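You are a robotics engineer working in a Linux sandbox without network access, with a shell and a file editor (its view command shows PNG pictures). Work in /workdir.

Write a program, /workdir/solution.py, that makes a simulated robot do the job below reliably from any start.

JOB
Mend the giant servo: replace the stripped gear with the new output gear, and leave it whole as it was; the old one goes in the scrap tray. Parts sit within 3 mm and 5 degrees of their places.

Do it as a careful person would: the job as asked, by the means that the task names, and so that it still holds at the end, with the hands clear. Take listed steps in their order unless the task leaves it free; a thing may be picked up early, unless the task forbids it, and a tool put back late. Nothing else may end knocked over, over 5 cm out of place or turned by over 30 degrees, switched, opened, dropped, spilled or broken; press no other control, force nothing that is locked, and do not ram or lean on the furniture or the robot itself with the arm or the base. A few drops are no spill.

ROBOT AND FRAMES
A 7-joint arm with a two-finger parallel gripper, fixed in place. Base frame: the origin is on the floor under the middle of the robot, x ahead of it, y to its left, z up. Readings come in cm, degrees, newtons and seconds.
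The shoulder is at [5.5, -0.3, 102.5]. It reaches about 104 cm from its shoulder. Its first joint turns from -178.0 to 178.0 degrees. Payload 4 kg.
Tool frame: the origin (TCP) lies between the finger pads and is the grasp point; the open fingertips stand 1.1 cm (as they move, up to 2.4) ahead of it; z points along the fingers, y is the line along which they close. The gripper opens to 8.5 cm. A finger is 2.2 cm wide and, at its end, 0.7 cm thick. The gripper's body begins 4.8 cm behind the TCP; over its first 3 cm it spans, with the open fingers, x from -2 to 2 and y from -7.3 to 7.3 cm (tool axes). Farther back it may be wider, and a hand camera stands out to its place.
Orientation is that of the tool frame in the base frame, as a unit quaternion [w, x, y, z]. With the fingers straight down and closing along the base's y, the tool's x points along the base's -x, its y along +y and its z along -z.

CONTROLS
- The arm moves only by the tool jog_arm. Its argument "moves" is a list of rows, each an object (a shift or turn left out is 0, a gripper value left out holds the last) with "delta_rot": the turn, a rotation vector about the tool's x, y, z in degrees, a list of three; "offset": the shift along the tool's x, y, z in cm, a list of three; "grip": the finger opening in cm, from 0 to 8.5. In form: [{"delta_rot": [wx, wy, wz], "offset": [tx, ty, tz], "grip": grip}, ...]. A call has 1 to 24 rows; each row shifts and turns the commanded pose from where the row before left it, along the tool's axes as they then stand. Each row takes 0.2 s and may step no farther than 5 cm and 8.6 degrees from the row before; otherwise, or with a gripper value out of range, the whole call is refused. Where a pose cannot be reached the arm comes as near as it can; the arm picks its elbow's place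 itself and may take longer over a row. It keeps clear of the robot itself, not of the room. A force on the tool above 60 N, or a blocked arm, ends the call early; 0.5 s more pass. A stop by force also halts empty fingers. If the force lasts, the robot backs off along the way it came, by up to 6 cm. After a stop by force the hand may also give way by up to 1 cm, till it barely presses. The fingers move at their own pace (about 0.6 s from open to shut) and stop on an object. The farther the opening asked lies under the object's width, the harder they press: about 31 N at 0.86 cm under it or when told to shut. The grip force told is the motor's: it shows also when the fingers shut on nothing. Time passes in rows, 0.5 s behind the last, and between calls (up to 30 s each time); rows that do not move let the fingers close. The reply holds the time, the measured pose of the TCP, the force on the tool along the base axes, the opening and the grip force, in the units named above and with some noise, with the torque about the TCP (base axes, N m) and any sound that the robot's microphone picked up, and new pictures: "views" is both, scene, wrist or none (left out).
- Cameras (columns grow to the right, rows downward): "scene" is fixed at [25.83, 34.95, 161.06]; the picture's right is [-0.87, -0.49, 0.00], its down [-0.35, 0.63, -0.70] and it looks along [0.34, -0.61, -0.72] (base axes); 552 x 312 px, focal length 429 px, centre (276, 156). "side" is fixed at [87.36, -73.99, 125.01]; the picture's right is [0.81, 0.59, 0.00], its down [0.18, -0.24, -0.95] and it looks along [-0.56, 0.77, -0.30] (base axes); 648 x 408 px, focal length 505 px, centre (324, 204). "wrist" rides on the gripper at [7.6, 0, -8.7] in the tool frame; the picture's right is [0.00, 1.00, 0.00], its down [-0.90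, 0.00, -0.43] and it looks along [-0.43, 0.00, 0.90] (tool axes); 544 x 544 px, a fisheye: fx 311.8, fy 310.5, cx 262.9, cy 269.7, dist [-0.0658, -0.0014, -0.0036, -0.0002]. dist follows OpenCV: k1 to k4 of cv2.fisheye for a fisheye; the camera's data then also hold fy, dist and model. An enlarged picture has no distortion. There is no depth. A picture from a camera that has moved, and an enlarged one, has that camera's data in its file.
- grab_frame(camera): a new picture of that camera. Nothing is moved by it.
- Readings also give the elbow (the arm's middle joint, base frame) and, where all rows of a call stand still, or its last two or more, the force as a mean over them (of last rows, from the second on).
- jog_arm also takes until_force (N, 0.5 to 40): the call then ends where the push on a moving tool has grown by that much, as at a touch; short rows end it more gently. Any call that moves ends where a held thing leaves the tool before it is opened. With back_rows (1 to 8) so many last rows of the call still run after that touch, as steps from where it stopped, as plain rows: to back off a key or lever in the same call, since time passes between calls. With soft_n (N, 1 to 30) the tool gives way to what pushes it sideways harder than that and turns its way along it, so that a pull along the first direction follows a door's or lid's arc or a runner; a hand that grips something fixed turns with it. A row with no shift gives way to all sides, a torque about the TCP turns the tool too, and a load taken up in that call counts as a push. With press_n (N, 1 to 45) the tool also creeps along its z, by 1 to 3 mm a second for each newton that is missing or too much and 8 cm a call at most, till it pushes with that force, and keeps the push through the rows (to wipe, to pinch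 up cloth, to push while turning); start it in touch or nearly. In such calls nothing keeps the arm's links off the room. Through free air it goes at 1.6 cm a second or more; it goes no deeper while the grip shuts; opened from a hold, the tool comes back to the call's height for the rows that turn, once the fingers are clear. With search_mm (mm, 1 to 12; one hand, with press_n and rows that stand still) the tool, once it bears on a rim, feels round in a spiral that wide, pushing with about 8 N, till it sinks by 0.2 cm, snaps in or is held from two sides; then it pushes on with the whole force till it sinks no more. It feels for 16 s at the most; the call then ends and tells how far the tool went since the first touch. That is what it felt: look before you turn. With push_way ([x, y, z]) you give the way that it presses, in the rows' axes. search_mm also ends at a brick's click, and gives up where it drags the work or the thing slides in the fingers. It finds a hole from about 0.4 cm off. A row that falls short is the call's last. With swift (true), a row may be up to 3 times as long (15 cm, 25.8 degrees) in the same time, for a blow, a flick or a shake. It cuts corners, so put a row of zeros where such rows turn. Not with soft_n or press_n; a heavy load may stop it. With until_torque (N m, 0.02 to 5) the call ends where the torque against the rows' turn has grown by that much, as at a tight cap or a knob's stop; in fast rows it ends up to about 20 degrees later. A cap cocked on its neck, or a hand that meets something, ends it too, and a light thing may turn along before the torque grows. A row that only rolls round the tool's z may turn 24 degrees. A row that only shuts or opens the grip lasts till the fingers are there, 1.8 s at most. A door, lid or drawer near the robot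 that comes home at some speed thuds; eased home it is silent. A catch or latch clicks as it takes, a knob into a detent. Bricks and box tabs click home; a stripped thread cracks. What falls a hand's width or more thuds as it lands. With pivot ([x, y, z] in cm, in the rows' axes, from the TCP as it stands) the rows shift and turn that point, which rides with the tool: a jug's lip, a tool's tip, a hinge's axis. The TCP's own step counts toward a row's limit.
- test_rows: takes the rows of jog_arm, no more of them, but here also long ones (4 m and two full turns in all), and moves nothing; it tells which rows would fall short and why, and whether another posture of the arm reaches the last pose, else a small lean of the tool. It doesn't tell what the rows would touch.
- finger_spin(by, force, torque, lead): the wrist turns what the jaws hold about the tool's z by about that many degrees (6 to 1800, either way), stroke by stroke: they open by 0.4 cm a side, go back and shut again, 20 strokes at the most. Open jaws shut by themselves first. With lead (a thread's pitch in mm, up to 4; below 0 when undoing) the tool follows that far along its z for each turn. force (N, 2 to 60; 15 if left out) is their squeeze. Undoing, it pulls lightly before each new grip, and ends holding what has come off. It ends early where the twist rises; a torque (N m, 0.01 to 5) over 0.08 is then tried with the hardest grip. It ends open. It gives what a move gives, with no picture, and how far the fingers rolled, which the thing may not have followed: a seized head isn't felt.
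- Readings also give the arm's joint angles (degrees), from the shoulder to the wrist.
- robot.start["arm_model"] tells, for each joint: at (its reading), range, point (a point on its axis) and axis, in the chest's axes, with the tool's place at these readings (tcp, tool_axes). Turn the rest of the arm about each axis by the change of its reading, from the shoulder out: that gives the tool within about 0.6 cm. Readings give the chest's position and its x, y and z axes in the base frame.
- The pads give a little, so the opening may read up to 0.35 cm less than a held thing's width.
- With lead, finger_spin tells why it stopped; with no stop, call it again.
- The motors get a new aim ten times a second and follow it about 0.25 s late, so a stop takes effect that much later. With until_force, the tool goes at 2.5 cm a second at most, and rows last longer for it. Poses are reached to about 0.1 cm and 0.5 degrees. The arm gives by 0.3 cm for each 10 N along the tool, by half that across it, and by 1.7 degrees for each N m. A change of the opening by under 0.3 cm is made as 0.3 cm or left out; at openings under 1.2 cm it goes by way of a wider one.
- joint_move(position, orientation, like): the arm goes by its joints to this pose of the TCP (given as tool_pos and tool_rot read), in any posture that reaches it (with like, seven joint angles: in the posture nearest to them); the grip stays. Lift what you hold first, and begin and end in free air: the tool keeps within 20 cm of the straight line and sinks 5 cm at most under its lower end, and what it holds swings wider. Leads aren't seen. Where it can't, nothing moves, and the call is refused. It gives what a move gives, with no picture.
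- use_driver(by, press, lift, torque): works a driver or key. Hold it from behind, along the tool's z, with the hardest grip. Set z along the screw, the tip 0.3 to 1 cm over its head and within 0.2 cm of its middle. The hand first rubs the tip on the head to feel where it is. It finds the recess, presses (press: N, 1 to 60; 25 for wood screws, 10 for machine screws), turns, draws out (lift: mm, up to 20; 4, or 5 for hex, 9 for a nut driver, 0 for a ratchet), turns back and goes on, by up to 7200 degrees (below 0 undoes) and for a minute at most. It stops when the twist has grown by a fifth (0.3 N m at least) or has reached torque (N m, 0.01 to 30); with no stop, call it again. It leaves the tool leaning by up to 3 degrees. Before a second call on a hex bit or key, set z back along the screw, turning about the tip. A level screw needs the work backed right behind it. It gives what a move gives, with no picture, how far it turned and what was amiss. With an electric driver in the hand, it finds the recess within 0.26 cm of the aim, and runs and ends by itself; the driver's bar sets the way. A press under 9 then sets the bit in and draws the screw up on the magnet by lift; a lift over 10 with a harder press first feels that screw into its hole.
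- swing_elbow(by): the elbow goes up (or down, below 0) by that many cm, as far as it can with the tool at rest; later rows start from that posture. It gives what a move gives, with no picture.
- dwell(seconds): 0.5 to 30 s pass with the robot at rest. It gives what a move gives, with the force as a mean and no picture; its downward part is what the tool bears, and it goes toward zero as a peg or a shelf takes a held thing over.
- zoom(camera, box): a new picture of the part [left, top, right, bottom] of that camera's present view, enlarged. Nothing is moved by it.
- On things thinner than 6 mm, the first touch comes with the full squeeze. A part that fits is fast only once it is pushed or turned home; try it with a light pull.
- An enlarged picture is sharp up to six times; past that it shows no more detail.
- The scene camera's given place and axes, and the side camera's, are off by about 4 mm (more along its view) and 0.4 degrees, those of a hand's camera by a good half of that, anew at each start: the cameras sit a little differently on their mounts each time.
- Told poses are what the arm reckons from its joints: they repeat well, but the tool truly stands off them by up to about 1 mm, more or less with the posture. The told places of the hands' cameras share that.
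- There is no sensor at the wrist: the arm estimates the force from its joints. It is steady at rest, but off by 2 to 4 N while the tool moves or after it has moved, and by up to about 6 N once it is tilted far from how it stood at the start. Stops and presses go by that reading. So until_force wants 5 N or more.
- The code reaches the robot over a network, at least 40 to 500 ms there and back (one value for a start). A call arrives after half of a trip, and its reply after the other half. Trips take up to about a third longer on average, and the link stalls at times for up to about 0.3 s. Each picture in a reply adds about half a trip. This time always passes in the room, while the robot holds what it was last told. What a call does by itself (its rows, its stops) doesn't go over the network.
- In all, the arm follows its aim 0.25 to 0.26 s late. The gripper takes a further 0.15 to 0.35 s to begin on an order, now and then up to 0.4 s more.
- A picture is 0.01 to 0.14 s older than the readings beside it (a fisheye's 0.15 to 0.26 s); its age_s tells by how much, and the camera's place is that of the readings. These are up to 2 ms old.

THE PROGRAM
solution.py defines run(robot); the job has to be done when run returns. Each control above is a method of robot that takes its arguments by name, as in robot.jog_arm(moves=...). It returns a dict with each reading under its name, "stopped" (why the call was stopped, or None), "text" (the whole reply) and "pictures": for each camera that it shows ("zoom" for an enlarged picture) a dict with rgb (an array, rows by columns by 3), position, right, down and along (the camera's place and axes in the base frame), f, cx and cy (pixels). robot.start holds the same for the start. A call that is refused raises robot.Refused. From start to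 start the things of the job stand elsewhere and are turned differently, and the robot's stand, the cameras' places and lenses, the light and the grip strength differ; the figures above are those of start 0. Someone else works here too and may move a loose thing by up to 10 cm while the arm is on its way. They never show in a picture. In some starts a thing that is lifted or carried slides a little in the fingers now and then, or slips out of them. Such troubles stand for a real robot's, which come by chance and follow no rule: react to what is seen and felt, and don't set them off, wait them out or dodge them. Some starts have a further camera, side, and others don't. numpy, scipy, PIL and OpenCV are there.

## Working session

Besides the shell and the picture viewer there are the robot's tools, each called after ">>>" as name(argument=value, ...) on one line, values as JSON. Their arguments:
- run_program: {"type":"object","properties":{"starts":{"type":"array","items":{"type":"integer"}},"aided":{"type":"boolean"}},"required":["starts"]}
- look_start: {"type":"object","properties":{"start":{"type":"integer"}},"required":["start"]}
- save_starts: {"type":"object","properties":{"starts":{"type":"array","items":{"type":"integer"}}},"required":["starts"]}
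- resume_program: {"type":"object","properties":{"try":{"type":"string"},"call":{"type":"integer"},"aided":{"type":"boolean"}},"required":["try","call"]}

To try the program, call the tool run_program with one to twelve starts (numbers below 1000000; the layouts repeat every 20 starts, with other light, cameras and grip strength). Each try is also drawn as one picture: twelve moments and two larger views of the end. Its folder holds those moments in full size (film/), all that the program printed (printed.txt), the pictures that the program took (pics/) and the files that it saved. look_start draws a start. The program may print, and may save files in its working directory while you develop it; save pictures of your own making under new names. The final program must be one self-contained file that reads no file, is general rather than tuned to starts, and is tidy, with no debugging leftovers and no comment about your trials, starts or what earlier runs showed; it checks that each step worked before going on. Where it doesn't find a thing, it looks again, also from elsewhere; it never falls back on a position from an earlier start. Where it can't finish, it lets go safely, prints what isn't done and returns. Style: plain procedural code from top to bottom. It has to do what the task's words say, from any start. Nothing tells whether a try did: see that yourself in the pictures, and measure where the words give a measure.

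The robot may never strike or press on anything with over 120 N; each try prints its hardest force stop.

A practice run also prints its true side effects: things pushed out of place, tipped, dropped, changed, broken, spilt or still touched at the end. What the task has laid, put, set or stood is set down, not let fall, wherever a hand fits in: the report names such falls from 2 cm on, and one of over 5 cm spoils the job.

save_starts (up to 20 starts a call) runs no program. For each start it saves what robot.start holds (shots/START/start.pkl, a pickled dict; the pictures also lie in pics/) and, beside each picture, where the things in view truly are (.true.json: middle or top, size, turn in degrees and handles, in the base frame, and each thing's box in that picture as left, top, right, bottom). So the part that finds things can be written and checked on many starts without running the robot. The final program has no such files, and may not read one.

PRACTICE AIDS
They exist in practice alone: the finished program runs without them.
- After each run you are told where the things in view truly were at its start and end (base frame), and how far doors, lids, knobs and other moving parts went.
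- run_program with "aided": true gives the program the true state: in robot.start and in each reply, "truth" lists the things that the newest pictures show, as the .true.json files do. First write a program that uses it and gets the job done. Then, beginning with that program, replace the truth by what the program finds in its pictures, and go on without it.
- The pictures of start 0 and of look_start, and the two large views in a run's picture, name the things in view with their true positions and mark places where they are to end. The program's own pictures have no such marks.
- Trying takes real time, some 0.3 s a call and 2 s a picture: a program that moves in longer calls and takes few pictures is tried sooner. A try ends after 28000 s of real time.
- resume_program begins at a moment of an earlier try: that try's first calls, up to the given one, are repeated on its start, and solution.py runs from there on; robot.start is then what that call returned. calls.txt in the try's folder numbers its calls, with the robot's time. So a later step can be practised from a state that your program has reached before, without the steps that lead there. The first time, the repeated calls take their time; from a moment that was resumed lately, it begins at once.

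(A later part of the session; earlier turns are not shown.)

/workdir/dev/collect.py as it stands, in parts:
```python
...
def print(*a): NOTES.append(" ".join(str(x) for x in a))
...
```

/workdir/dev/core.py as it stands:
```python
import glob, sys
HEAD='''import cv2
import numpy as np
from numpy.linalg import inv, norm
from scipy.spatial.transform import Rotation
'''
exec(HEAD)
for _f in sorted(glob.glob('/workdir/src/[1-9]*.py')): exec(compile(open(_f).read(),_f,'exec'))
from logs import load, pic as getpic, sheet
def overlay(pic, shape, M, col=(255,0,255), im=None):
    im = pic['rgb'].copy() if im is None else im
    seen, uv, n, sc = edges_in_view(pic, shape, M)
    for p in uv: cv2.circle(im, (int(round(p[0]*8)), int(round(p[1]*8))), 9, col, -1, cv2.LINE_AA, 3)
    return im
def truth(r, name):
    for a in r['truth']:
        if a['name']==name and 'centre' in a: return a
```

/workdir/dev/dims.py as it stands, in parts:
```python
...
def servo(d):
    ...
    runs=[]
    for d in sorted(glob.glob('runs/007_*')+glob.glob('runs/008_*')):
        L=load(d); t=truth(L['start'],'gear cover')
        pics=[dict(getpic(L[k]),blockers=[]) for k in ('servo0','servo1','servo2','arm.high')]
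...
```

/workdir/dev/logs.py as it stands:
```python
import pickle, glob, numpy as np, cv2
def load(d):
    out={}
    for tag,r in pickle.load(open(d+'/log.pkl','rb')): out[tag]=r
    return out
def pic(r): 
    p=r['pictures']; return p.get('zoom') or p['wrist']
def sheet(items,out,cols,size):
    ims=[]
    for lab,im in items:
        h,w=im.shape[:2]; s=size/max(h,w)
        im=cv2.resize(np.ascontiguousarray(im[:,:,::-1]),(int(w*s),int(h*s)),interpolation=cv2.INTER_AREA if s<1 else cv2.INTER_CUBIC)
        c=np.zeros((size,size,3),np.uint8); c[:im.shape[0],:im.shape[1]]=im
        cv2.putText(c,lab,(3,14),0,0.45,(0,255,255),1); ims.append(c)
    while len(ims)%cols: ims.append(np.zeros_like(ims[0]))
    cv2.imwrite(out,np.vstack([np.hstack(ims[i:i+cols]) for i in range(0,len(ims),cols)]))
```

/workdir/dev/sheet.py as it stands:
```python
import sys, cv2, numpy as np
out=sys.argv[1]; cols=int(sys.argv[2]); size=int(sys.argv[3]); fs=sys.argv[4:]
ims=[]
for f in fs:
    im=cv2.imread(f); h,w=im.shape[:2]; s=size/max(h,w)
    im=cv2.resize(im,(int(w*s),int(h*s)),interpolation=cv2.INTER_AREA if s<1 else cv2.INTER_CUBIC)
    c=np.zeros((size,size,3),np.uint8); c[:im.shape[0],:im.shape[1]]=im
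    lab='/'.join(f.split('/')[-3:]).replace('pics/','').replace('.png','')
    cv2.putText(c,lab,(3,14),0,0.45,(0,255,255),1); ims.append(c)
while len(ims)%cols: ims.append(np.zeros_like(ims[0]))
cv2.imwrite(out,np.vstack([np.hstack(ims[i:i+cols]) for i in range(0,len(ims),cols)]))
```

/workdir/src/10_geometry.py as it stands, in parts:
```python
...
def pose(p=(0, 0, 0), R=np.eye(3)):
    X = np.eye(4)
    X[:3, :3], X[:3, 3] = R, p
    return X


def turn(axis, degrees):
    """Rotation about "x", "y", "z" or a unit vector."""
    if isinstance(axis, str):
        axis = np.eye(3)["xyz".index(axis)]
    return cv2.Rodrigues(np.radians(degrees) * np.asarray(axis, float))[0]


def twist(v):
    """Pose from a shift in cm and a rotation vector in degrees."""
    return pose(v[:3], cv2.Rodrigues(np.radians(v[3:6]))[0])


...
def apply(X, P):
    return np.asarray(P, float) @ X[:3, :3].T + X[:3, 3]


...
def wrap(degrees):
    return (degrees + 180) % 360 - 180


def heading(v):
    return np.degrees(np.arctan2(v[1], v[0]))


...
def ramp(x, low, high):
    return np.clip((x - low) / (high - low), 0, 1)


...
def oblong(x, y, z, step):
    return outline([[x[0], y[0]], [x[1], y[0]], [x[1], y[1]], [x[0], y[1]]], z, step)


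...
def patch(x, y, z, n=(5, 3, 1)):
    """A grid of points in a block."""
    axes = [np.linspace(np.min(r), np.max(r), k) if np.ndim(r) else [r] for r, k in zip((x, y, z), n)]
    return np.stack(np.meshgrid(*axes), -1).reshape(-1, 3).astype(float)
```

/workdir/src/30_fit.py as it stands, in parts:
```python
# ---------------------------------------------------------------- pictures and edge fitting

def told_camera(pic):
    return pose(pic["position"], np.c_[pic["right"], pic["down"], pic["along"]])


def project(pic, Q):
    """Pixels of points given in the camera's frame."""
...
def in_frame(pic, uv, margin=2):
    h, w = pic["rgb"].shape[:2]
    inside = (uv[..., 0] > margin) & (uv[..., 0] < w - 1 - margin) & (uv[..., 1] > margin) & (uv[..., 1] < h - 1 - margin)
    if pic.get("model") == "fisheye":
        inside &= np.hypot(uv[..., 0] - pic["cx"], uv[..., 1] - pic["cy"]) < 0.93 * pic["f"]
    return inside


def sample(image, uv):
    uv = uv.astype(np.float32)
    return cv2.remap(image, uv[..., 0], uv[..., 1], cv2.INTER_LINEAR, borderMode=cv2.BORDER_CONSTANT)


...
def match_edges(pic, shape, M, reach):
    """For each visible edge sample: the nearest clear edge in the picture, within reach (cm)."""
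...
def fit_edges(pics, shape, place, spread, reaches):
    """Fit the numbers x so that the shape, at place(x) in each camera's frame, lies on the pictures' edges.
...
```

View /workdir/dev/s.png

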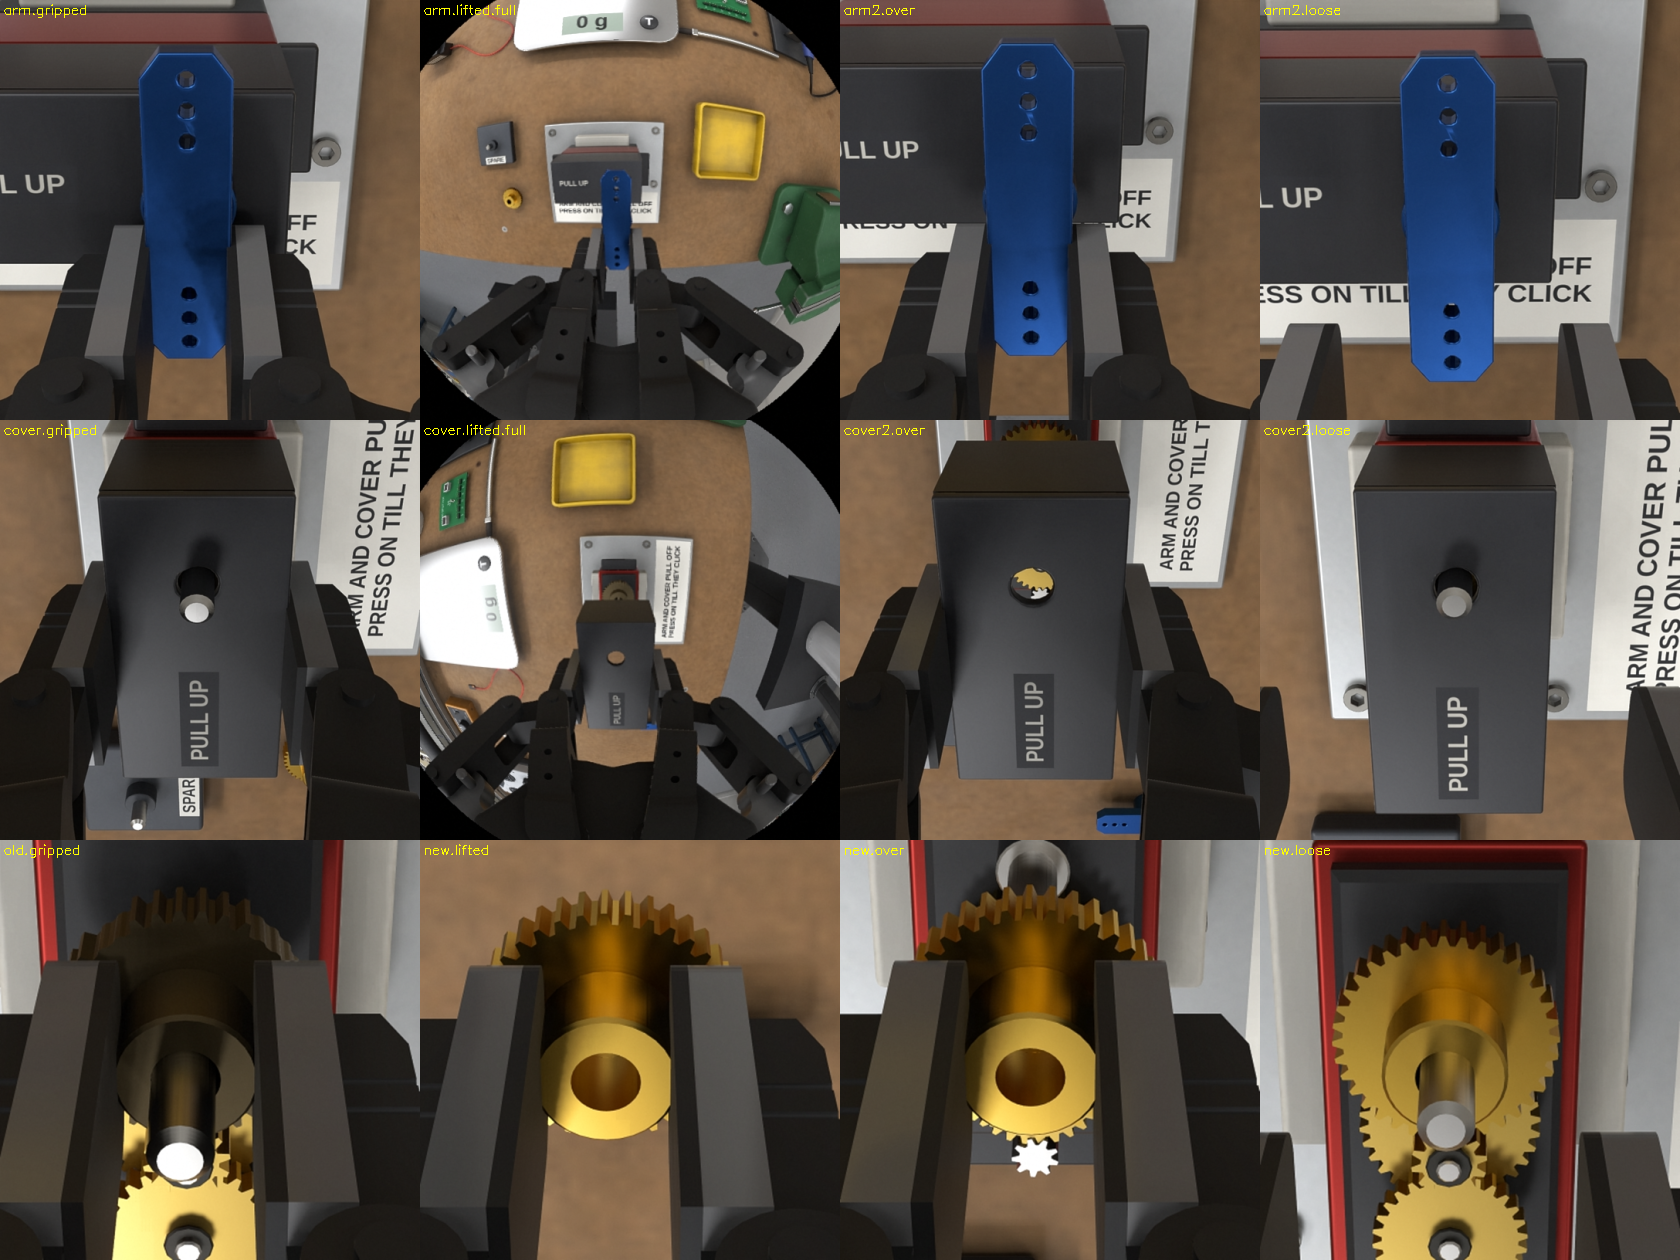

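```bash
cd /workdir && cat > dev/sc.py <<'E'
import sys; sys.path.insert(0,'dev')
from core import *
import pickle, json
items=[]
for s in range(20):
    r=pickle.load(open(f'shots/{s}/start.pkl','rb'))
    p=r['pictures']['scene']
    T={}
    f=glob.glob(f'shots/{s}/**/*scene*.true.json',recursive=True)[0]
    j=json.load(open(f))
    if s==0: print(str(j)[:1500]); print({k:(v if k!='rgb' else v.shape) for k,v in p.items()}); print(r.keys()); print(r['arm_model'])
    L=j if isinstance(j,list) else j.get('things') or list(j.values())[0]
    c=[a for a in L if a['name']=='gear cover'][0]['centre']
    uv=project(p,apply(inv(told_camera(p)),[c[0],c[1],88]))
    im=cv2.getRectSubPix(p['rgb'],(220,150),tuple(map(float,uv)))
    items.append((f"{s} d={norm(np.subtract(c,p['position'])):.0f} f={p['f']:.0f} {p['rgb'].shape[1]}",im))
ims=[]
for lab,im in items:
    im=cv2.resize(im[:,:,::-1].copy(),(400,273),interpolation=cv2.INTER_CUBIC); cv2.putText(im,lab,(3,14),0,0.45,(0,255,255),1); ims.append(im)
cv2.imwrite('dev/s.png',np.vstack([np.hstack(ims[i:i+4]) for i in range(0,20,4)]))
E
python dev/sc.py
```

```text
{'time_s': 0.0, 'things': [{'name': 'output gear', 'centre': [55.1, -5.6, 86.7], 'size': [2.4, 2.4, 1.4], 'yaw': 136.0, 'tilt': 0, 'foot_top_z': [86.0, 87.4], 'box': [241, 231, 254, 244]}, {'name': 'gear cover', 'centre': [64.0, -2.5, 92.5], 'size': [6.8, 3.4, 3.0], 'yaw': -90.0, 'tilt': 0, 'foot_top_z': [91.0, 94.1], 'box': [180, 193, 217, 233]}, {'name': 'output arm', 'centre': [64.0, -4.1, 94.7], 'size': [1.6, 5.6, 1.3], 'yaw': -90.0, 'tilt': 0, 'foot_top_z': [94.1, 95.4], 'box': [189, 191, 215, 206]}, {'name': 'scrap tray', 'top': [66.5, -16.0, 86.4], 'size': [7.2, 7.2], 'yaw': -90.0}, {'name': 'vice screw bar', 'centre': [42.5, -33.0, 90.6], 'handles': [[42.3,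 -33.0, 90.6]], 'moves': 'turns', 'axis': [-1.0, 0.0, 0.0], 'pivot': [44.1, -33.0, 90.6], 'now': 0.0, 'shut_open': [0.0, -200.0], 'box': [343, 138, 373, 185]}, {'name': 'vice jaw', 'centre': [50.0, -33.0, 93.0], 'moves': 'slides', 'axis': [-1.0, 0.0, 0.0], 'now': 0.0, 'shut_open': [0.0, 8.0], 'box': [278, 106, 357, 172]}]}
{'position': array([ 25.83,  34.95, 161.06]), 'right': array([-0.8739, -0.4861,  0.    ]), 'down': array([-0.3485,  0.6265, -0.6972]), 'along': array([ 0.3389, -0.6093, -0.7169]), 'f': 428.6, 'cx': 276.0, 'cy': 156.0, 'age_s': 0.107, 'rgb': (312, 552, 3)}
dict_keys(['stopped', 'text', 't', 'tool_pos', 'tool_rot', 'ft_force', 'wrist_torque', 'finger_gap', 'grip_force', 'joint angles', 'elbow', 'chest position', 'chest axes', 'pictures', 'arm_model'])
{'at': [-57.94, 3.69, 0.26, 90.02, -0.04, 86.25, -121.86], 'range': [[-175.0, 175.0], [-126.0, 126.0], [-175.0, 175.0], [2.0, 145.0], [-175.0, 175.0], [-117.0, 117.0], [-175.0, 175.0]], 'point': [[6.0, 0.0, -12.84], [5.54, -0.29, 0.0], [5.72, -1.77, 20.99], [6.98, -2.58, 41.99], [18.49, -19.93, 40.64], [24.07, -28.9, 39.95], [24.1, -28.9, 23.2]], 'axis': [[0.0, 0.0, 1.0], [0.8475, 0.5308, 0.0], [-0.0342, 0.0546, -0.9979], [0.8499, 0.527, -0.0003], [-0.5258, 0.8481, 0.0648], [0.8499, 0.5269, 0.0003], [-0.0006, 0.0004, 1.0]], 'slides': [False, False, False, False, False, False, False], 'tcp': [24.11, -28.9, 9.0], 'tool_axes': [[-1.0, 0.0011, -0.0006], [0.0011, 1.0, -0.0004], [0.0006, -0.0004, -1.0]]}
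```

View /workdir/dev/s.png

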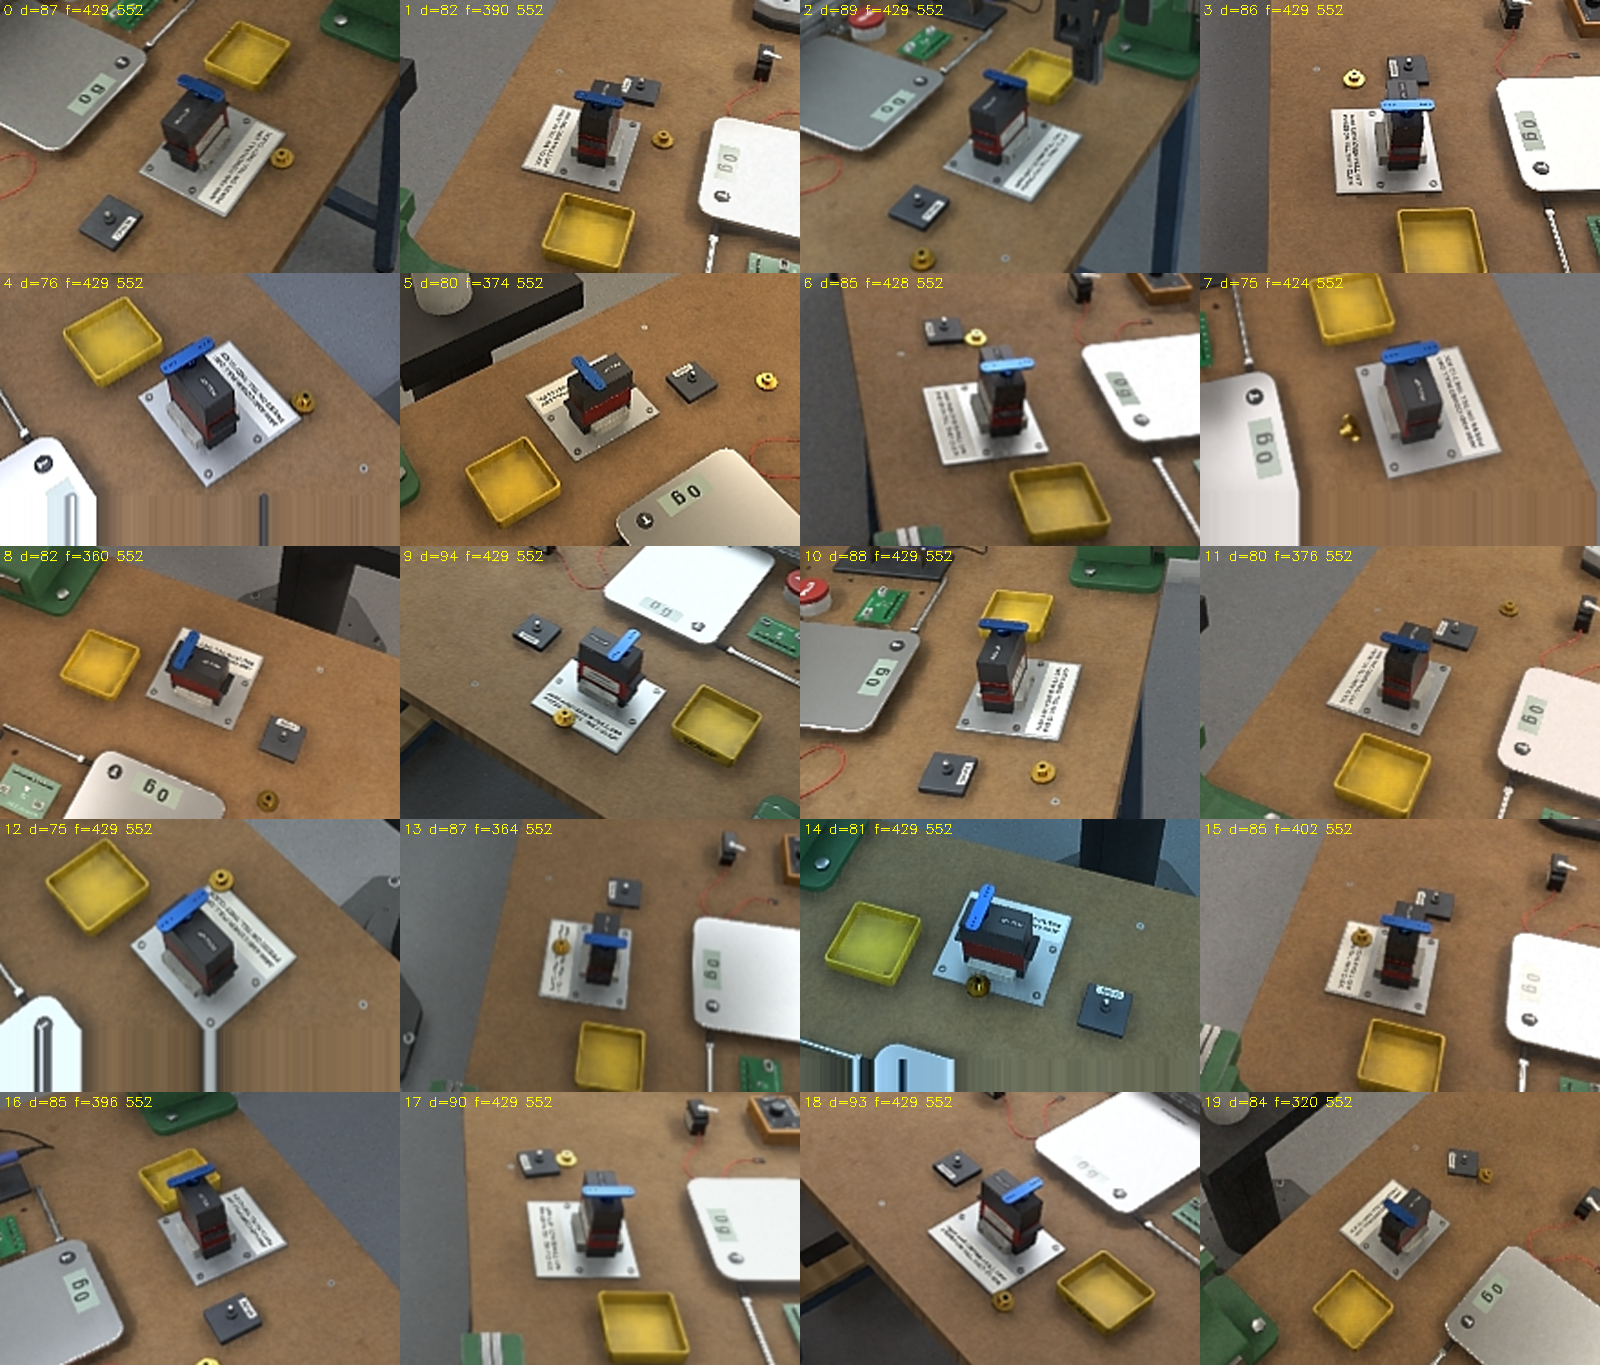

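```bash
cd /workdir && grep -H "MOVED" runs/00[78]*/notes.txt | cut -c1-200; grep -H "END" runs/00[78]*/notes.txt | sed "s/.*start\([0-9]*\).*'output arm': \([^)]*\)).*/\1 \2/"; cat runs/008_start3/notes.txt | cut -c1-220 | tail -32
```

```text
3 ([54.0, -14.1, 94.7], -90.0, 0
9 ([64.0, -14.1, 94.7], -89.0, 0
  inhand lifted gear cover [ 0.1 -0.   1.7] yaw 0 tilt 0 gap 3.39
  inhand carried gear cover [-0.1 -0.   1.8] yaw 0 tilt 0 gap 3.39
place [62.05, 7.51, 89.32] [0.1, 1.0, 1.5] 3.39 65.0 stopped in row 7: the force on the tool changed by as much as was asked; the commanded pose now lies on the ro []
  inhand gripped stripped gear [ 0.  -0.   2.4] yaw 0 tilt 0 gap 1.4
  inhand lifted stripped gear [-0.  -0.   2.5] yaw 0 tilt 0 gap 1.4
  inhand carried stripped gear [ 0.  -0.   2.4] yaw 0 tilt 0 gap 1.4
place [56.49, -26.03, 89.54] [-0.5, 1.3, 1.4] 1.4 93.3 stopped in row 7: the force on the tool changed by as much as was asked; the commanded pose now lies on the ro []
  inhand gripped output gear [0.  0.  2.4] yaw -20 tilt 0 gap 1.32
  inhand lifted output gear [ 0.  -0.1  2.5] yaw -22 tilt 0 gap 1.29
  inhand over output gear [0.1 0.  2.5] yaw -22 tilt 0 gap 1.29
!ins [54.02, -14.04, 95.44] [0.2, 0.9, 0.3] 1.29 120.9 stopped in row 15: the force on the tool changed by as much as was asked; the commanded pose now lies on the r []
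   at [54.0, -14.1, 93.0] -112.0 0
  inhand gripped gear cover [0.  0.  1.9] yaw 0 tilt 0 gap 3.39
  inhand lifted gear cover [-0.   0.1  1.9] yaw 0 tilt 0 gap 3.39
  inhand over gear cover [ 0.  -0.1  1.8] yaw 0 tilt 0 gap 3.39
!ins [54.03, -12.48, 94.46] [-1.2, -0.3, 1.0] 3.39 153.3 stopped in row 20: the force on the tool changed by as much as was asked; the commanded pose now lies on the r []
   at [54.0, -12.5, 92.7] -90.0 0
!touch [53.94, -12.48, 96.6] [0.6, 0.5, 1.6] 1.23 162.0 stopped in row 9: the force on the tool changed by as much as was asked; the commanded pose now lies on the ro []
!press14 [53.98, -12.47, 96.56] [-0.7, 0.5, 13.1] 1.23 164.0  []
!press18 [53.98, -12.49, 96.55] [-1.7, 0.6, 18.0] 1.29 165.9  []
!press22 [53.97, -12.46, 96.46] [-2.7, 1.3, 20.7] 1.29 167.9  ['heard: snap']
!ease [53.96, -12.47, 96.5] [0.1, 1.3, 1.5] 1.23 170.6  []
  inhand gripped output arm [1.6 0.1 1.9] yaw -91 tilt 0 gap 1.4
  inhand lifted output arm [ 1.6 -0.   2.1] yaw -90 tilt 0 gap 1.4
  inhand over output arm [ 1.6 -0.   2.1] yaw -90 tilt 3 gap 1.4
!ins [52.39, -14.11, 96.99] [-0.1, 2.3, 0.7] 1.4 198.4 stopped in row 8: the force on the tool changed by as much as was asked; the commanded pose now lies on the ro []
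   at [54.0, -14.1, 94.9] -90.0 3
!touch [53.94, -14.12, 97.91] [-0.8, 0.2, 2.7] 0.0 206.5 stopped in row 9: the force on the tool changed by as much as was asked; the commanded pose now lies on the ro []
!press14 [53.97, -14.09, 97.88] [-2.3, 0.0, 13.2] 0.0 208.4  []
!press18 [53.98, -14.08, 97.77] [-3.6, 0.3, 18.2] 0.0 210.4  ['heard: snap']
!ease [53.98, -14.09, 97.78] [-0.8, 0.8, 1.6] 0.0 213.1  []
END {'output gear': ([54.0, -14.1, 93.0], -112.0, 0), 'gear cover': ([54.0, -12.5, 92.5], -90.0, 0), 'output arm': ([54.0, -14.1, 94.7], -90.0, 0), 'spare part peg': ([56.5, 0.0, 87.2], -90.0, 0), 'scrap tray': ([56.5, -
```

```bash
cd /workdir && cat > dev/t.py <<'E'
import sys; sys.path.insert(0,'dev')
from core import *
import pickle
for s in range(20):
    r=pickle.load(open(f'shots/{s}/start.pkl','rb'))
    print(s, r['tool_pos'], r['joint angles'], np.round(r['arm_model']['point'][1],1), r['chest position'], list(r['pictures']))
L=load('runs/008_start3'); print(L['servo0']['text']); print({k:v for k,v in getpic(L['servo0']).items() if k!='rgb'}); print(L['servo0.full']['text']); print(L['servo0.full'].keys())
E
python dev/t.py
```

```text
0 [24.11, -28.9, 111.47] [-57.9, 3.7, 0.3, 90.0, 0.0, 86.2, -121.9] [ 5.5 -0.3  0. ] [-0.01, 0.01, 102.49] ['scene', 'wrist', 'side']
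1 [37.63, -0.9, 115.43] [-114.2, -25.3, -73.2, 84.9, -24.7, 101.6, -142.7] [5.5 0.2 0. ] [-0.01, -0.01, 102.5] ['scene', 'wrist', 'side']
2 [34.97, 13.88, 113.98] [13.9, 1.3, -11.8, 88.1, 0.3, 90.6, 154.3] [ 6.1 -0.5  0. ] [-0.01, -0.01, 102.49] ['scene', 'wrist', 'side']
3 [37.37, 4.24, 117.2] [112.8, -23.7, 72.2, 84.3, 23.1, 102.3, 143.0] [6.5 0.2 0. ] [-0.01, -0.0, 102.49] ['scene', 'wrist', 'side']
4 [42.74, -17.11, 111.42] [-1.6, 13.1, 31.0, 80.5, -6.6, 88.3, -147.9] [ 6.  -0.5  0. ] [-0.01, -0.01, 102.48] ['scene', 'wrist', 'side']
5 [37.59, 0.92, 114.71] [112.5, -32.3, 66.8, 89.2, 30.3, 102.9, 138.0] [6.5 0.2 0. ] [0.02, -0.01, 102.49] ['scene', 'wrist', 'side']
6 [45.8, 4.87, 111.49] [-36.2, 22.4, -65.3, 79.0, 20.4, 91.1, 153.1] [ 5.7 -0.4  0. ] [0.0, 0.01, 102.47] ['scene', 'wrist', 'side']
7 [16.24, -33.94, 119.13] [-54.6, 6.0, 22.2, 73.8, -2.3, 100.6, -103.8] [ 5.6 -0.3  0. ] [-0.01, -0.01, 102.49] ['scene', 'wrist', 'side']
8 [42.3, 7.03, 116.23] [130.9, -23.3, 91.0, 78.4, 23.8, 100.2, 144.6] [6.4 0.4 0. ] [0.0, 0.0, 102.48] ['scene', 'wrist', 'side']
9 [37.09, 6.27, 120.15] [118.6, -22.6, 73.5, 78.2, 22.6, 107.2, 140.6] [6.5 0.3 0. ] [-0.01, 0.02, 102.46] ['scene', 'wrist', 'side']
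10 [40.05, -22.61, 115.69] [-18.2, 13.2, 21.4, 71.6, -4.8, 96.1, -141.5] [ 5.8 -0.5  0. ] [0.0, 0.0, 102.48] ['scene', 'wrist', 'side']
11 [43.06, 16.1, 111.43] [4.4, 14.1, -25.3, 79.1, 6.0, 88.1, 150.7] [ 6.  -0.5  0. ] [0.01, -0.0, 102.49] ['scene', 'wrist', 'side']
12 [35.26, -29.42, 111.46] [-27.8, 14.1, 23.7, 78.4, -5.6, 88.7, -129.1] [ 5.8 -0.5  0. ] [-0.0, 0.01, 102.49] ['scene', 'wrist', 'side']
13 [37.01, 6.77, 117.64] [116.6, -22.1, 73.5, 83.4, 21.7, 102.2, 140.5] [6.5 0.2 0. ] [-0.0, 0.0, 102.46] ['scene', 'wrist', 'side']
14 [42.11, 18.48, 111.48] [1.5, 15.5, -34.9, 78.6, 8.8, 88.5, 144.3] [ 6.  -0.5  0. ] [-0.01, -0.01, 102.49] ['scene', 'wrist', 'side']
15 [36.28, -28.26, 111.52] [-25.3, 13.9, 24.1, 78.6, -5.6, 88.6, -130.9] [ 5.8 -0.5  0. ] [0.0, 0.01, 102.47] ['scene', 'wrist', 'side']
16 [33.49, 17.15, 113.44] [20.6, 1.7, -11.5, 88.6, 0.4, 89.7, 148.0] [ 6.2 -0.5  0. ] [0.01, 0.0, 102.47] ['scene', 'wrist', 'side']
17 [30.58, -21.97, 121.18] [-21.7, 2.8, 22.1, 73.3, -1.1, 104.0, -136.3] [ 5.8 -0.5  0. ] [-0.0, 0.01, 102.48] ['scene', 'wrist', 'side']
18 [38.56, 25.0, 111.41] [32.1, 13.5, -7.0, 78.5, 1.6, 88.1, 140.9] [ 6.3 -0.5  0. ] [-0.0, -0.0, 102.49] ['scene', 'wrist', 'side']
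19 [30.12, 22.53, 120.97] [42.3, 3.4, -0.6, 72.9, 0.0, 103.7, 137.2] [ 6.4 -0.4  0. ] [-0.0, 0.01, 102.47] ['scene', 'wrist', 'side']
2.74 times; it has an f, cx and cy of its own
{'position': array([ 61.57, -12.45, 112.18]), 'right': array([ 3.e-04, -1.e+00,  4.e-04]), 'down': array([-9.022e-01, -1.000e-04,  4.314e-01]), 'along': array([-4.313e-01, -5.000e-04, -9.022e-01]), 'f': 855.1, 'cx': 271.4, 'cy': 357.0, 'age_s': 0.24}
taken
dict_keys(['stopped', 'text', 'taken', 'truth', 'pictures'])
```

```bash
cd /workdir && cat > dev/t.py <<'E'
import sys; sys.path.insert(0,'dev')
from core import *
for d in sorted(glob.glob('runs/007_*')+glob.glob('runs/008_*')):
    L=load(d); tags=list(L); print(d,len(tags),tags[-1])
    last=L[tags[-1]]
    prev={}
    for t in tags[:-1]:
        for a in L[t]['truth']:
            if 'centre' in a: prev[a['name']]=(t,a['centre'],a.get('yaw'),a.get('tilt'))
    for a in last['truth']:
        if 'centre' in a and a['name'] in prev and norm(np.subtract(a['centre'],prev[a['name']][1]))>0.2: print('   ',a['name'],prev[a['name']],'->',a['centre'],a.get('yaw'),a.get('tilt'), 'cam',getpic(last)['position'])
E
python dev/t.py
```

```text
runs/007_start1 87 end
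runs/007_start4 83 end
runs/008_start14 88 arm2.loose.full
    output arm ('arm2.on', [64.0, -4.1, 95.4], -90.0, 1) -> [64.0, -4.1, 94.9] -91.0 0 cam [ 69.8   -4.03 108.47]
runs/008_start16 62 cover2.hover.full
    gear cover ('cover2.high', [63.0, 19.5, 87.5], -90.0, 0) -> [68.6, 16.2, 87.5] -89.0 0 cam [ 62.7   11.87 102.43]
runs/008_start18 98 arm2.loose.full
    output arm ('arm2.on', [64.0, -9.1, 95.3], -90.0, 0) -> [64.0, -9.1, 94.9] -89.0 0 cam [ 69.93  -9.08 108.4 ]
runs/008_start19 53 new.over
runs/008_start2 78 arm2.hover.full
    output arm ('arm2.high', [49.7, 29.4, 86.6], -90.0, 0) -> [48.9, 24.0, 86.6] -86.0 0 cam [ 57.3   29.52 101.99]
runs/008_start3 93 end
runs/008_start7 30 open.full
    gear cover ('cover.placed.full', [58.7, -57.8, 88.6], -53.0, 145) -> [57.7, -58.5, 88.0] -35.0 159 cam [ 56.64 -48.3  109.19]
runs/008_start9 93 end
```

```bash
cd /workdir && python - <<'E'
import glob, json
for f in sorted(glob.glob('runs/00[2-6]*/pics/*zoom*.json')):
    j=json.load(open(f))
    if 'true' in f: continue
    if abs(j.get('position',[0])[0]-87.36)<0.1: print(f, j.get('f'))
E
ls runs/003_start0 runs/003_start0/film
```

```text
runs/002_start0/pics/010_zoom.json 2291.2
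runs/003_start0/pics/013_zoom.json 2291.2
runs/003_start0/pics/025_zoom.json 2291.2
runs/003_start0/pics/048_zoom.json 2291.2
runs/003_start0/pics/063_zoom.json 2291.2
runs/003_start0/pics/085_zoom.json 4124.2
runs/004_start0/pics/130_zoom.json 4124.2
runs/004_start0/pics/142_zoom.json 4124.2
runs/004_start0/pics/168_zoom.json 4124.2
runs/004_start0/pics/173_zoom.json 4124.2
runs/005_start0/pics/175_zoom.json 4124.2
runs/003_start0:
calls.txt
film
film.png
pics
printed.txt
solution.py

runs/003_start0/film:
00_0s.png
01_6s.png
02_11s.png
03_22s.png
04_28s.png
05_36s.png
06_41s.png
07_47s.png
08_52s.png
09_64s.png
10_69s.png
11_70s.png
```

```bash
cd /workdir && python dev/sheet.py dev/s.png 3 540 runs/002_start0/pics/010_zoom.png runs/003_start0/pics/013_zoom.png runs/003_start0/pics/025_zoom.png runs/003_start0/pics/063_zoom.png runs/003_start0/film/03_22s.png start0/pics/000_side.png
```

```text
(no output)
```

View /workdir/dev/s.png

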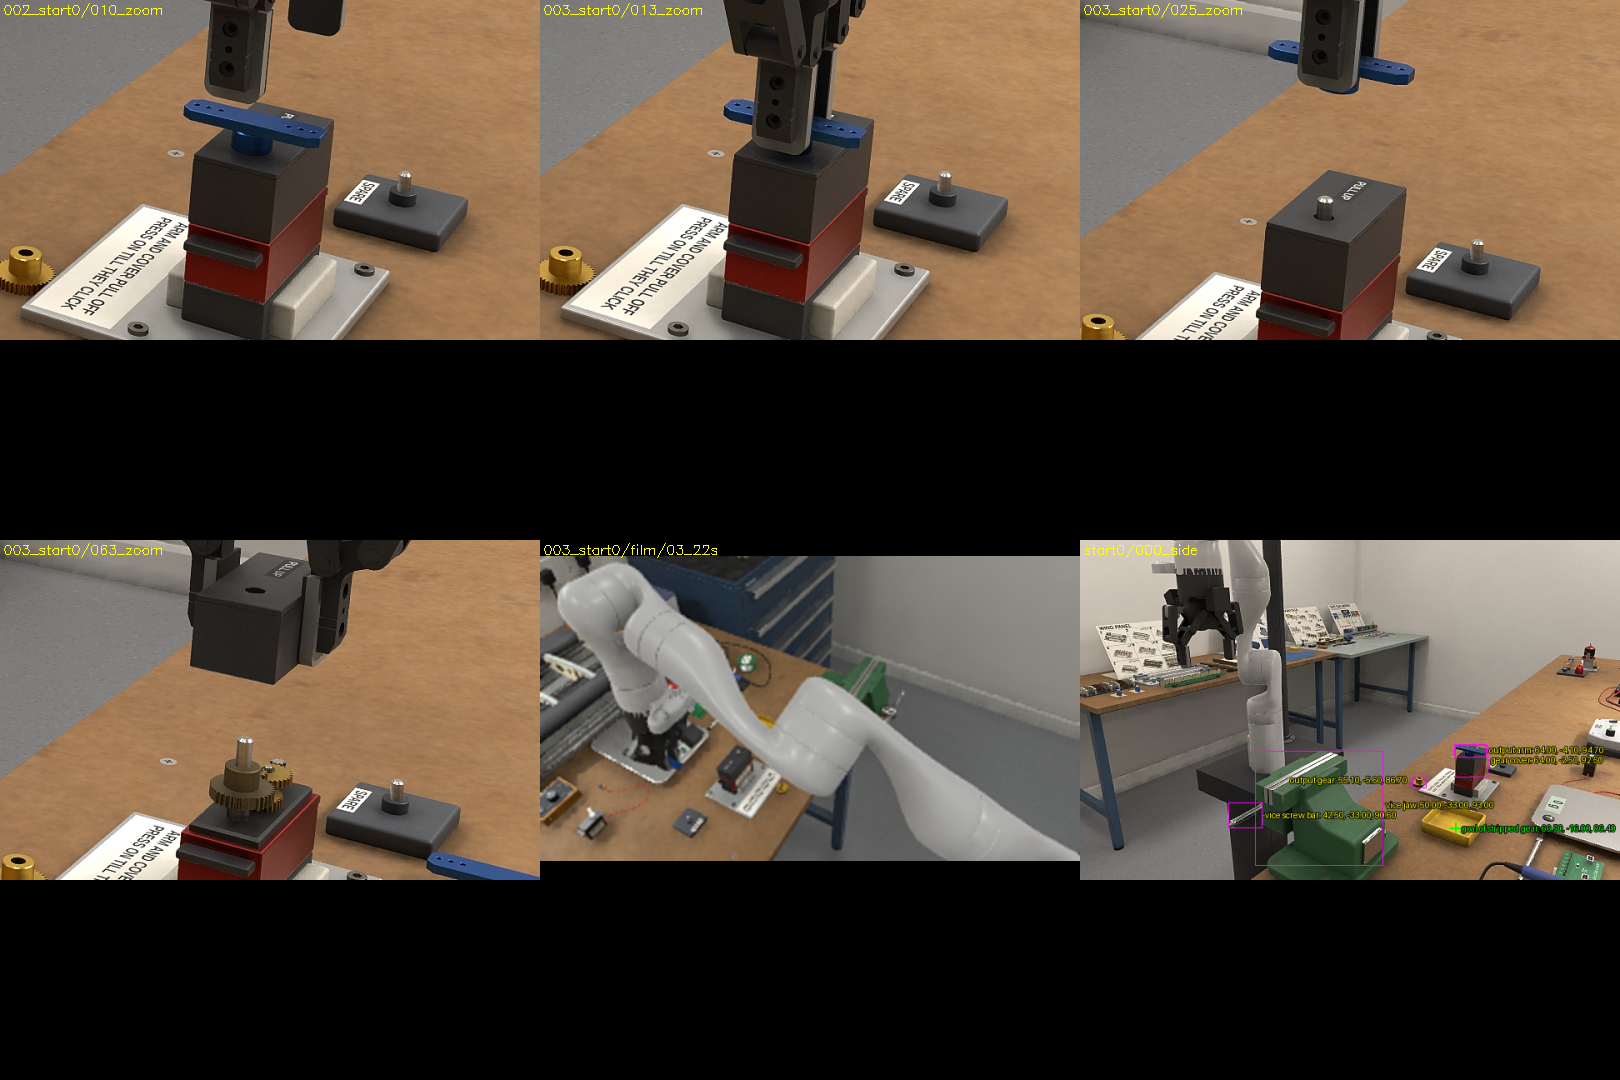

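```bash
cd /workdir && cat > src/40_search.py <<'E'
# ---------------------------------------------------------------- searching pictures

def pixels(pic, P):
    """Pixels of points of the room, and which of them the picture shows."""
    Q = apply(inv(pic["camera"]), P.reshape(-1, 3))
    uv = project(pic, Q)
    shown = in_frame(pic, uv) & (Q[:, 2] > 0)
    return uv.reshape(*P.shape[:-1], 2), shown.reshape(P.shape[:-1])


def level_grid(centre, half, step):
    """A square grid of points at the height of its centre; rows run along y."""
    span = np.arange(-half, half + step / 2, step)
    return np.stack([*np.meshgrid(span, span), np.zeros((len(span),) * 2)], -1) + centre


def log_colours(pic):
    return np.log(cv2.GaussianBlur(pic["rgb"], (0, 0), 0.8).astype(np.float32) + 8)


def search_servo(pic, bench):
    """Likeliest pose of the closed servo, by its blue bar, dark cover and pale plate on the wood, and a score."""
    level = log_colours(pic)
    grid = level_grid([30, 0, bench + BAR_TOP], 85, 0.4)
    uv, shown = pixels(pic, grid)
    blue = sample(level[..., 2] - level[..., 0], uv)
    standout = (cv2.GaussianBlur(blue, (0, 0), 1) - cv2.GaussianBlur(blue, (0, 0), 7)) * shown
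    bars = grid.reshape(-1, 3)[np.argsort(-standout, axis=None)[:900]]
    best = 0.0, None
    for yaw in range(0, 360, 6):
        R = turn("z", yaw)
        origins = bars - R @ [SHAFT, 0, BAR_TOP]
        bar, cover, plate, wood = (sample(level, pixels(pic, origins[:, None] + marks @ R.T)[0]) for marks in SERVO_MARKS)
        white = np.median(plate, axis=1, keepdims=True)
        bar, cover, plate, wood = (c - white for c in (bar, cover, plate, wood))
        score = (ramp(bar[..., 2] - bar[..., 0], 0.2, 0.7).mean(1)
                 * (ramp(-cover[..., 1], 0.2, 0.6) * ramp(-np.ptp(cover, axis=2), -0.5, -0.25)).mean(1)
                 * (ramp(plate[..., 1], -0.9, -0.4) * ramp(-np.ptp(plate, axis=2), -0.35, -0.15)).mean(1) ** 2
                 * ramp(wood[..., 0] - wood[..., 2], 0.15, 0.4).mean(1) ** 2)
        if score.max() > best[0]:
            best = score.max(), pose(origins[score.argmax()], R)
    return best[1], best[0]
E
cat > src/20_shapes.py <<'E'
SHAFT, BAR_TOP = 1.6, 9.35
SERVO_MARKS = [patch((SHAFT - 0.3, SHAFT + 0.3), (-2.3, 2.3), BAR_TOP, (2, 7, 1)),
               patch((-2.9, 0), (-1.2, 1.2), 8.05, (4, 2, 1)),
               oblong((-5.6, 5.6), (-7.1, 3.3), 0.6, 1.4)[:, :3],
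               oblong((-7.0, 7.0), (-8.5, 4.7), 0.0, 1.6)[:, :3]]
E
cat >> dev/core.py <<'E'
import pickle, json, time
def shot_truth(s,cam='scene'):
    return dict(truth=json.load(open(glob.glob(f'/workdir/shots/{s}/**/*{cam}*.true.json',recursive=True)[0]))['things'])
RUNS=sorted(glob.glob('/workdir/runs/007_*')+glob.glob('/workdir/runs/008_*'))
E
cat > dev/t.py <<'E'
import sys; sys.path.insert(0,'dev')
from core import *
def rep(n,p,t):
    p=dict(p,camera=told_camera(p)); t0=time.time(); X,sc=search_servo(p,86)
    print(n,round(sc,2),np.round(X[:2,3]-t['centre'][:2],1),round(wrap(heading(X[:,0])-t['yaw'])),round(time.time()-t0,1))
for s in range(20):
    r=pickle.load(open(f'shots/{s}/start.pkl','rb')); t=truth(shot_truth(s),'gear cover')
    rep(f'{s} scene',r['pictures']['scene'],t)
    if s<6: rep(f'   side',r['pictures']['side'],t); rep(f'   wrist',r['pictures']['wrist'],t)
for d in RUNS:
    L=load(d); t=truth(L['start'],'gear cover')
    for k in ('overview.full','servo1.full'): rep(d[-8:]+k,getpic(L[k]),t)
E
python dev/t.py
```

```text
0 scene 0.36 [0.2 0.3] 0 0.9
   side 0.24 [-0.6 -0.5] 0 0.9
   wrist 0.01 [-27.   19.5] 90 1.2
1 scene 0.41 [ 0.2 -0.1] 0 0.9
   side 0.36 [ 0.6 -0.5] 0 1.0
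   wrist 0.35 [0.2 0.3] 0 1.2
2 scene 0.33 [-0.2  0.1] 0 0.9
   side 0.19 [ 0.2 -1.1] 0 0.9
   wrist 0.2 [ 0.2 -0.3] 0 1.2
3 scene 0.33 [ 0.2 -0.1] 0 0.9
   side 0.37 [0.4 0.3] 6 0.9
   wrist 0.09 [-0.4 -0.5] -6 1.3
4 scene 0.63 [-0.2  0.1] 0 1.0
   side 0.37 [-0.  -0.3] -6 0.9
   wrist 0.02 [ 10.5 -41.4] 162 1.1
5 scene 0.54 [-0.4  0.5] 0 0.9
   side 0.35 [0.4 0.5] 0 0.9
   wrist 0.46 [-0.4  0.5] 0 1.3
6 scene 0.11 [0.4 0.5] -6 0.9
7 scene 0.62 [0.5 0.9] -3 1.0
8 scene 0.93 [ 0.  -0.1] 0 0.9
9 scene 0.23 [ 1.  -0.5] 0 0.8
10 scene 0.44 [-0.4  0.1] 0 0.8
11 scene 0.37 [0.8 0.5] 0 0.9
12 scene 0.52 [ 0.4 -0.1] 6 1.0
13 scene 0.51 [ 0.2 -0.3] 0 0.9
14 scene 0.71 [-0.6 -0.5] 0 0.8
15 scene 0.46 [ 0.2 -0.5] 0 0.8
16 scene 0.63 [-0.4  0.5] 0 0.8
17 scene 0.15 [-0.2 -0.1] -6 0.9
18 scene 0.25 [1.4 0.1] 0 0.9
19 scene 0.67 [0.6 0.7] 0 0.8
7_start1overview.full 1.0 [ 0.2 -0.1] 0 1.3
7_start1servo1.full 0.49 [ 0.2 -0.1] 0 1.3
7_start4overview.full 1.0 [0.2 0.1] 0 1.2
7_start4servo1.full 0.43 [ 0.2 -0.3] 0 1.3
_start14overview.full 0.9 [ 0.2 -0.5] 0 1.1
_start14servo1.full 0.4 [-0.2 -0.1] 0 1.2
_start16overview.full 0.83 [0.  0.1] 0 1.1
_start16servo1.full 0.45 [-0.4  0.1] 0 1.3
_start18overview.full 1.0 [0.2 0.1] 0 1.2
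_start18servo1.full 0.49 [-0.2 -0.3] 0 1.3
_start19overview.full 1.0 [-0.2 -0.1] 0 1.2
_start19servo1.full 0.45 [-0.2  0.3] 0 1.2
8_start2overview.full 1.0 [0.2 0.1] 0 1.2
8_start2servo1.full 0.47 [0.2 0.1] 0 1.2
8_start3overview.full 1.0 [0.2 0.3] 0 1.1
8_start3servo1.full 0.48 [-0.2  0.3] 0 1.2
8_start7overview.full 0.85 [0.1 0.5] -3 1.2
8_start7servo1.full 0.76 [0.5 0.1] -3 1.2
8_start9overview.full 0.87 [ 0.2 -0.1] 0 1.1
8_start9servo1.full 0.4 [ 0.2 -0.1] 0 1.2
```

```bash
cd /workdir && cat >> src/30_fit.py <<'E'


def edge_score(pic, shape, M, reach):
    _, _, _, offset, strength, scale = match_edges(pic, shape, M, reach)
    hits = strength * np.exp(-(offset / max(1.5, 0.6 * reach * scale)) ** 2)
    return hits.sum() / max(len(hits), 0.15 * len(shape["edges"]))


def settle(pic, shape, guesses, spread, reach, tries=4):
    """The pose that fits the picture's edges best, starting from the likeliest guesses, and the share found."""
    to_camera = inv(pic["camera"])
    if len(guesses) > tries:
        thin = dict(shape, edges=shape["edges"][::1 + len(shape["edges"]) // 150])
        scores = [edge_score(pic, thin, to_camera @ X, reach) for X in guesses]
        guesses = [guesses[i] for i in np.argsort(scores)[::-1][:tries]]
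    fits = []
    for X in guesses:
        x, share = fit_edges([pic], shape, lambda x: [to_camera @ X @ twist(x)], spread, np.geomspace(reach, 0.04, 6))
        fits.append((X @ twist(x), share))
    return max(fits, key=lambda fit: fit[1])


def around(X, **steps):
    """Poses near X: each keyword (x, y, z, rx, ry, rz) lists shifts or turns in X's own frame."""
    axes = [steps.get(name, [0]) for name in ("x", "y", "z", "rx", "ry", "rz")]
    return [X @ twist(np.array(v, float)) for v in product(*axes)]
E
sed -i 's/^import cv2$/from itertools import product\nimport cv2/' dev/core.py && sed -i "s/HEAD='''import cv2/HEAD='''from itertools import product\nimport cv2/" dev/core.py && head -8 dev/core.py
cat > dev/dims2.py <<'E'
import sys; sys.path.insert(0,'dev')
from core import *
from dims import fixline, fixob
D=dict(px=6.1,py1=3.8,py0=-7.7,pz=0.6,lx=5.8,ly1=-3.83,ly0=-7.47,lz=0.6,sx=5.33,sy=2.96,sr=0.43,sz=0.85,kx=2.58,ky=2.62,kz=2.17,ex=4.3,ey=1.5,ez=4.46,rz=2.17,cx=3.4,cy=1.7,cz=8.05,bz=5.0,
       ax=2.8,ay=0.7,ac=0.4,acy=0.3,az=9.35,h1=1.4,h2=1.9,h3=2.4,hr=0.125)
from dims import servo
if __name__=='__main__':
    runs=[]
    for d in RUNS:
        L=load(d); t=truth(L['start'],'gear cover')
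        pics=[dict(getpic(L[k]),blockers=[]) for k in ('servo0','servo1','servo2','arm.high','overview')]
        X=pose([*t['centre'][:2],86],turn('z',t['yaw'])); sh=servo(D); Ms=[]; qs=[]
        for p in pics:
            p['camera']=told_camera(p); g=np.arange(-.75,.8,.25)
            Y,q=settle(p,sh,around(X,x=g,y=g,z=[-.4,0,.4]),[.4]*3+[.5]*3,.25); Ms.append(inv(p['camera'])@Y); qs.append(q)
        print(d[-10:],np.round(qs,2)); runs.append([pics[:4],Ms[:4]]); del L
    keys=[k for k in D if k not in('cz','cx')]
    for it in range(7):
        H=np.eye(len(keys))/0.3**2; gr=np.zeros(len(keys)); sh=servo(D); dsh=[servo({**D,k:D[k]+.01})['edges'] for k in keys]; qs=[]
        for pics,Ms in runs:
            for i,p in enumerate(pics):
                M=Ms[i]; x,q=fit_edges([p],sh,lambda x:[M@twist(x)],[.1]*3+[.1]*3,[.1,.06]); M=Ms[i]=M@twist(x); qs.append(q)
                seen,tg,n,off,st,sc=match_edges(p,sh,M,[.2,.15,.12,.08,.06,.05,.05][it])
                f=lambda E,M:((project(p,apply(M,E[seen,:3]))-tg)*n).sum(1)
                r=f(sh['edges'],M); J=np.stack([(f(E,M)-r)/.01 for E in dsh],1); K=np.stack([(f(sh['edges'],M@twist(.01*e))-r)/.01 for e in np.eye(6)],1)
                w=st/((3 if it<2 else 1)**2+r**2); A=K.T@(K*w[:,None])+np.eye(6)/.05**2; B=J.T@(K*w[:,None])
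                H+=J.T@(J*w[:,None])-B@inv(A)@B.T; gr+=J.T@(w*r)-B@inv(A)@(K.T@(w*r))
        for k,s in zip(keys,-np.linalg.solve(H,gr)): D[k]+=s
        print(np.mean(qs))
    print({k:round(float(v),3) for k,v in D.items()})
    sheet([('',overlay(p,servo(D),M)) for p,M in list(zip(*runs[3]))[:3]+list(zip(*runs[7]))[:3]],'dev/s.png',3,600)
E
time python dev/dims2.py
```

```text
import glob, sys
HEAD='''from itertools import product
import cv2
import numpy as np
from numpy.linalg import inv, norm
from scipy.spatial.transform import Rotation
'''
exec(HEAD)
007_start1 [0.69 0.66 0.69 0.63 0.7 ]
007_start4 [0.75 0.7  0.74 0.72 0.75]
08_start14 [0.68 0.66 0.7  0.73 0.71]
08_start16 [0.71 0.65 0.75 0.72 0.75]
08_start18 [0.68 0.7  0.73 0.71 0.75]
08_start19 [0.69 0.69 0.72 0.69 0.69]
008_start2 [0.74 0.68 0.76 0.68 0.76]
008_start3 [0.74 0.67 0.76 0.75 0.74]
008_start7 [0.62 0.67 0.69 0.69 0.7 ]
008_start9 [0.68 0.55 0.69 0.69 0.71]
0.6920969049798773
0.7469842838133207
0.7660737260361626
0.7750884545477138
0.7840249258394552
0.7923122270383494
0.7941132063243124
{'px': 6.172, 'py1': 3.854, 'py0': -7.739, 'pz': 0.527, 'lx': 5.823, 'ly1': -3.825, 'ly0': -7.464, 'lz': 0.65, 'sx': 5.316, 'sy': 2.979, 'sr': 0.438, 'sz': 0.61, 'kx': 2.584, 'ky': 2.606, 'kz': 2.114, 'ex': 4.319, 'ey': 1.486, 'ez': 4.495, 'rz': 2.31, 'cx': 3.4, 'cy': 1.7, 'cz': 8.05, 'bz': 5.007, 'ax': 2.812, 'ay': 0.699, 'ac': 0.4, 'acy': 0.301, 'az': 9.392, 'h1': 1.409, 'h2': 1.912, 'h3': 2.414, 'hr': 0.123}
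real	0m17.168s
user	0m16.621s
sys	0m0.693s
```

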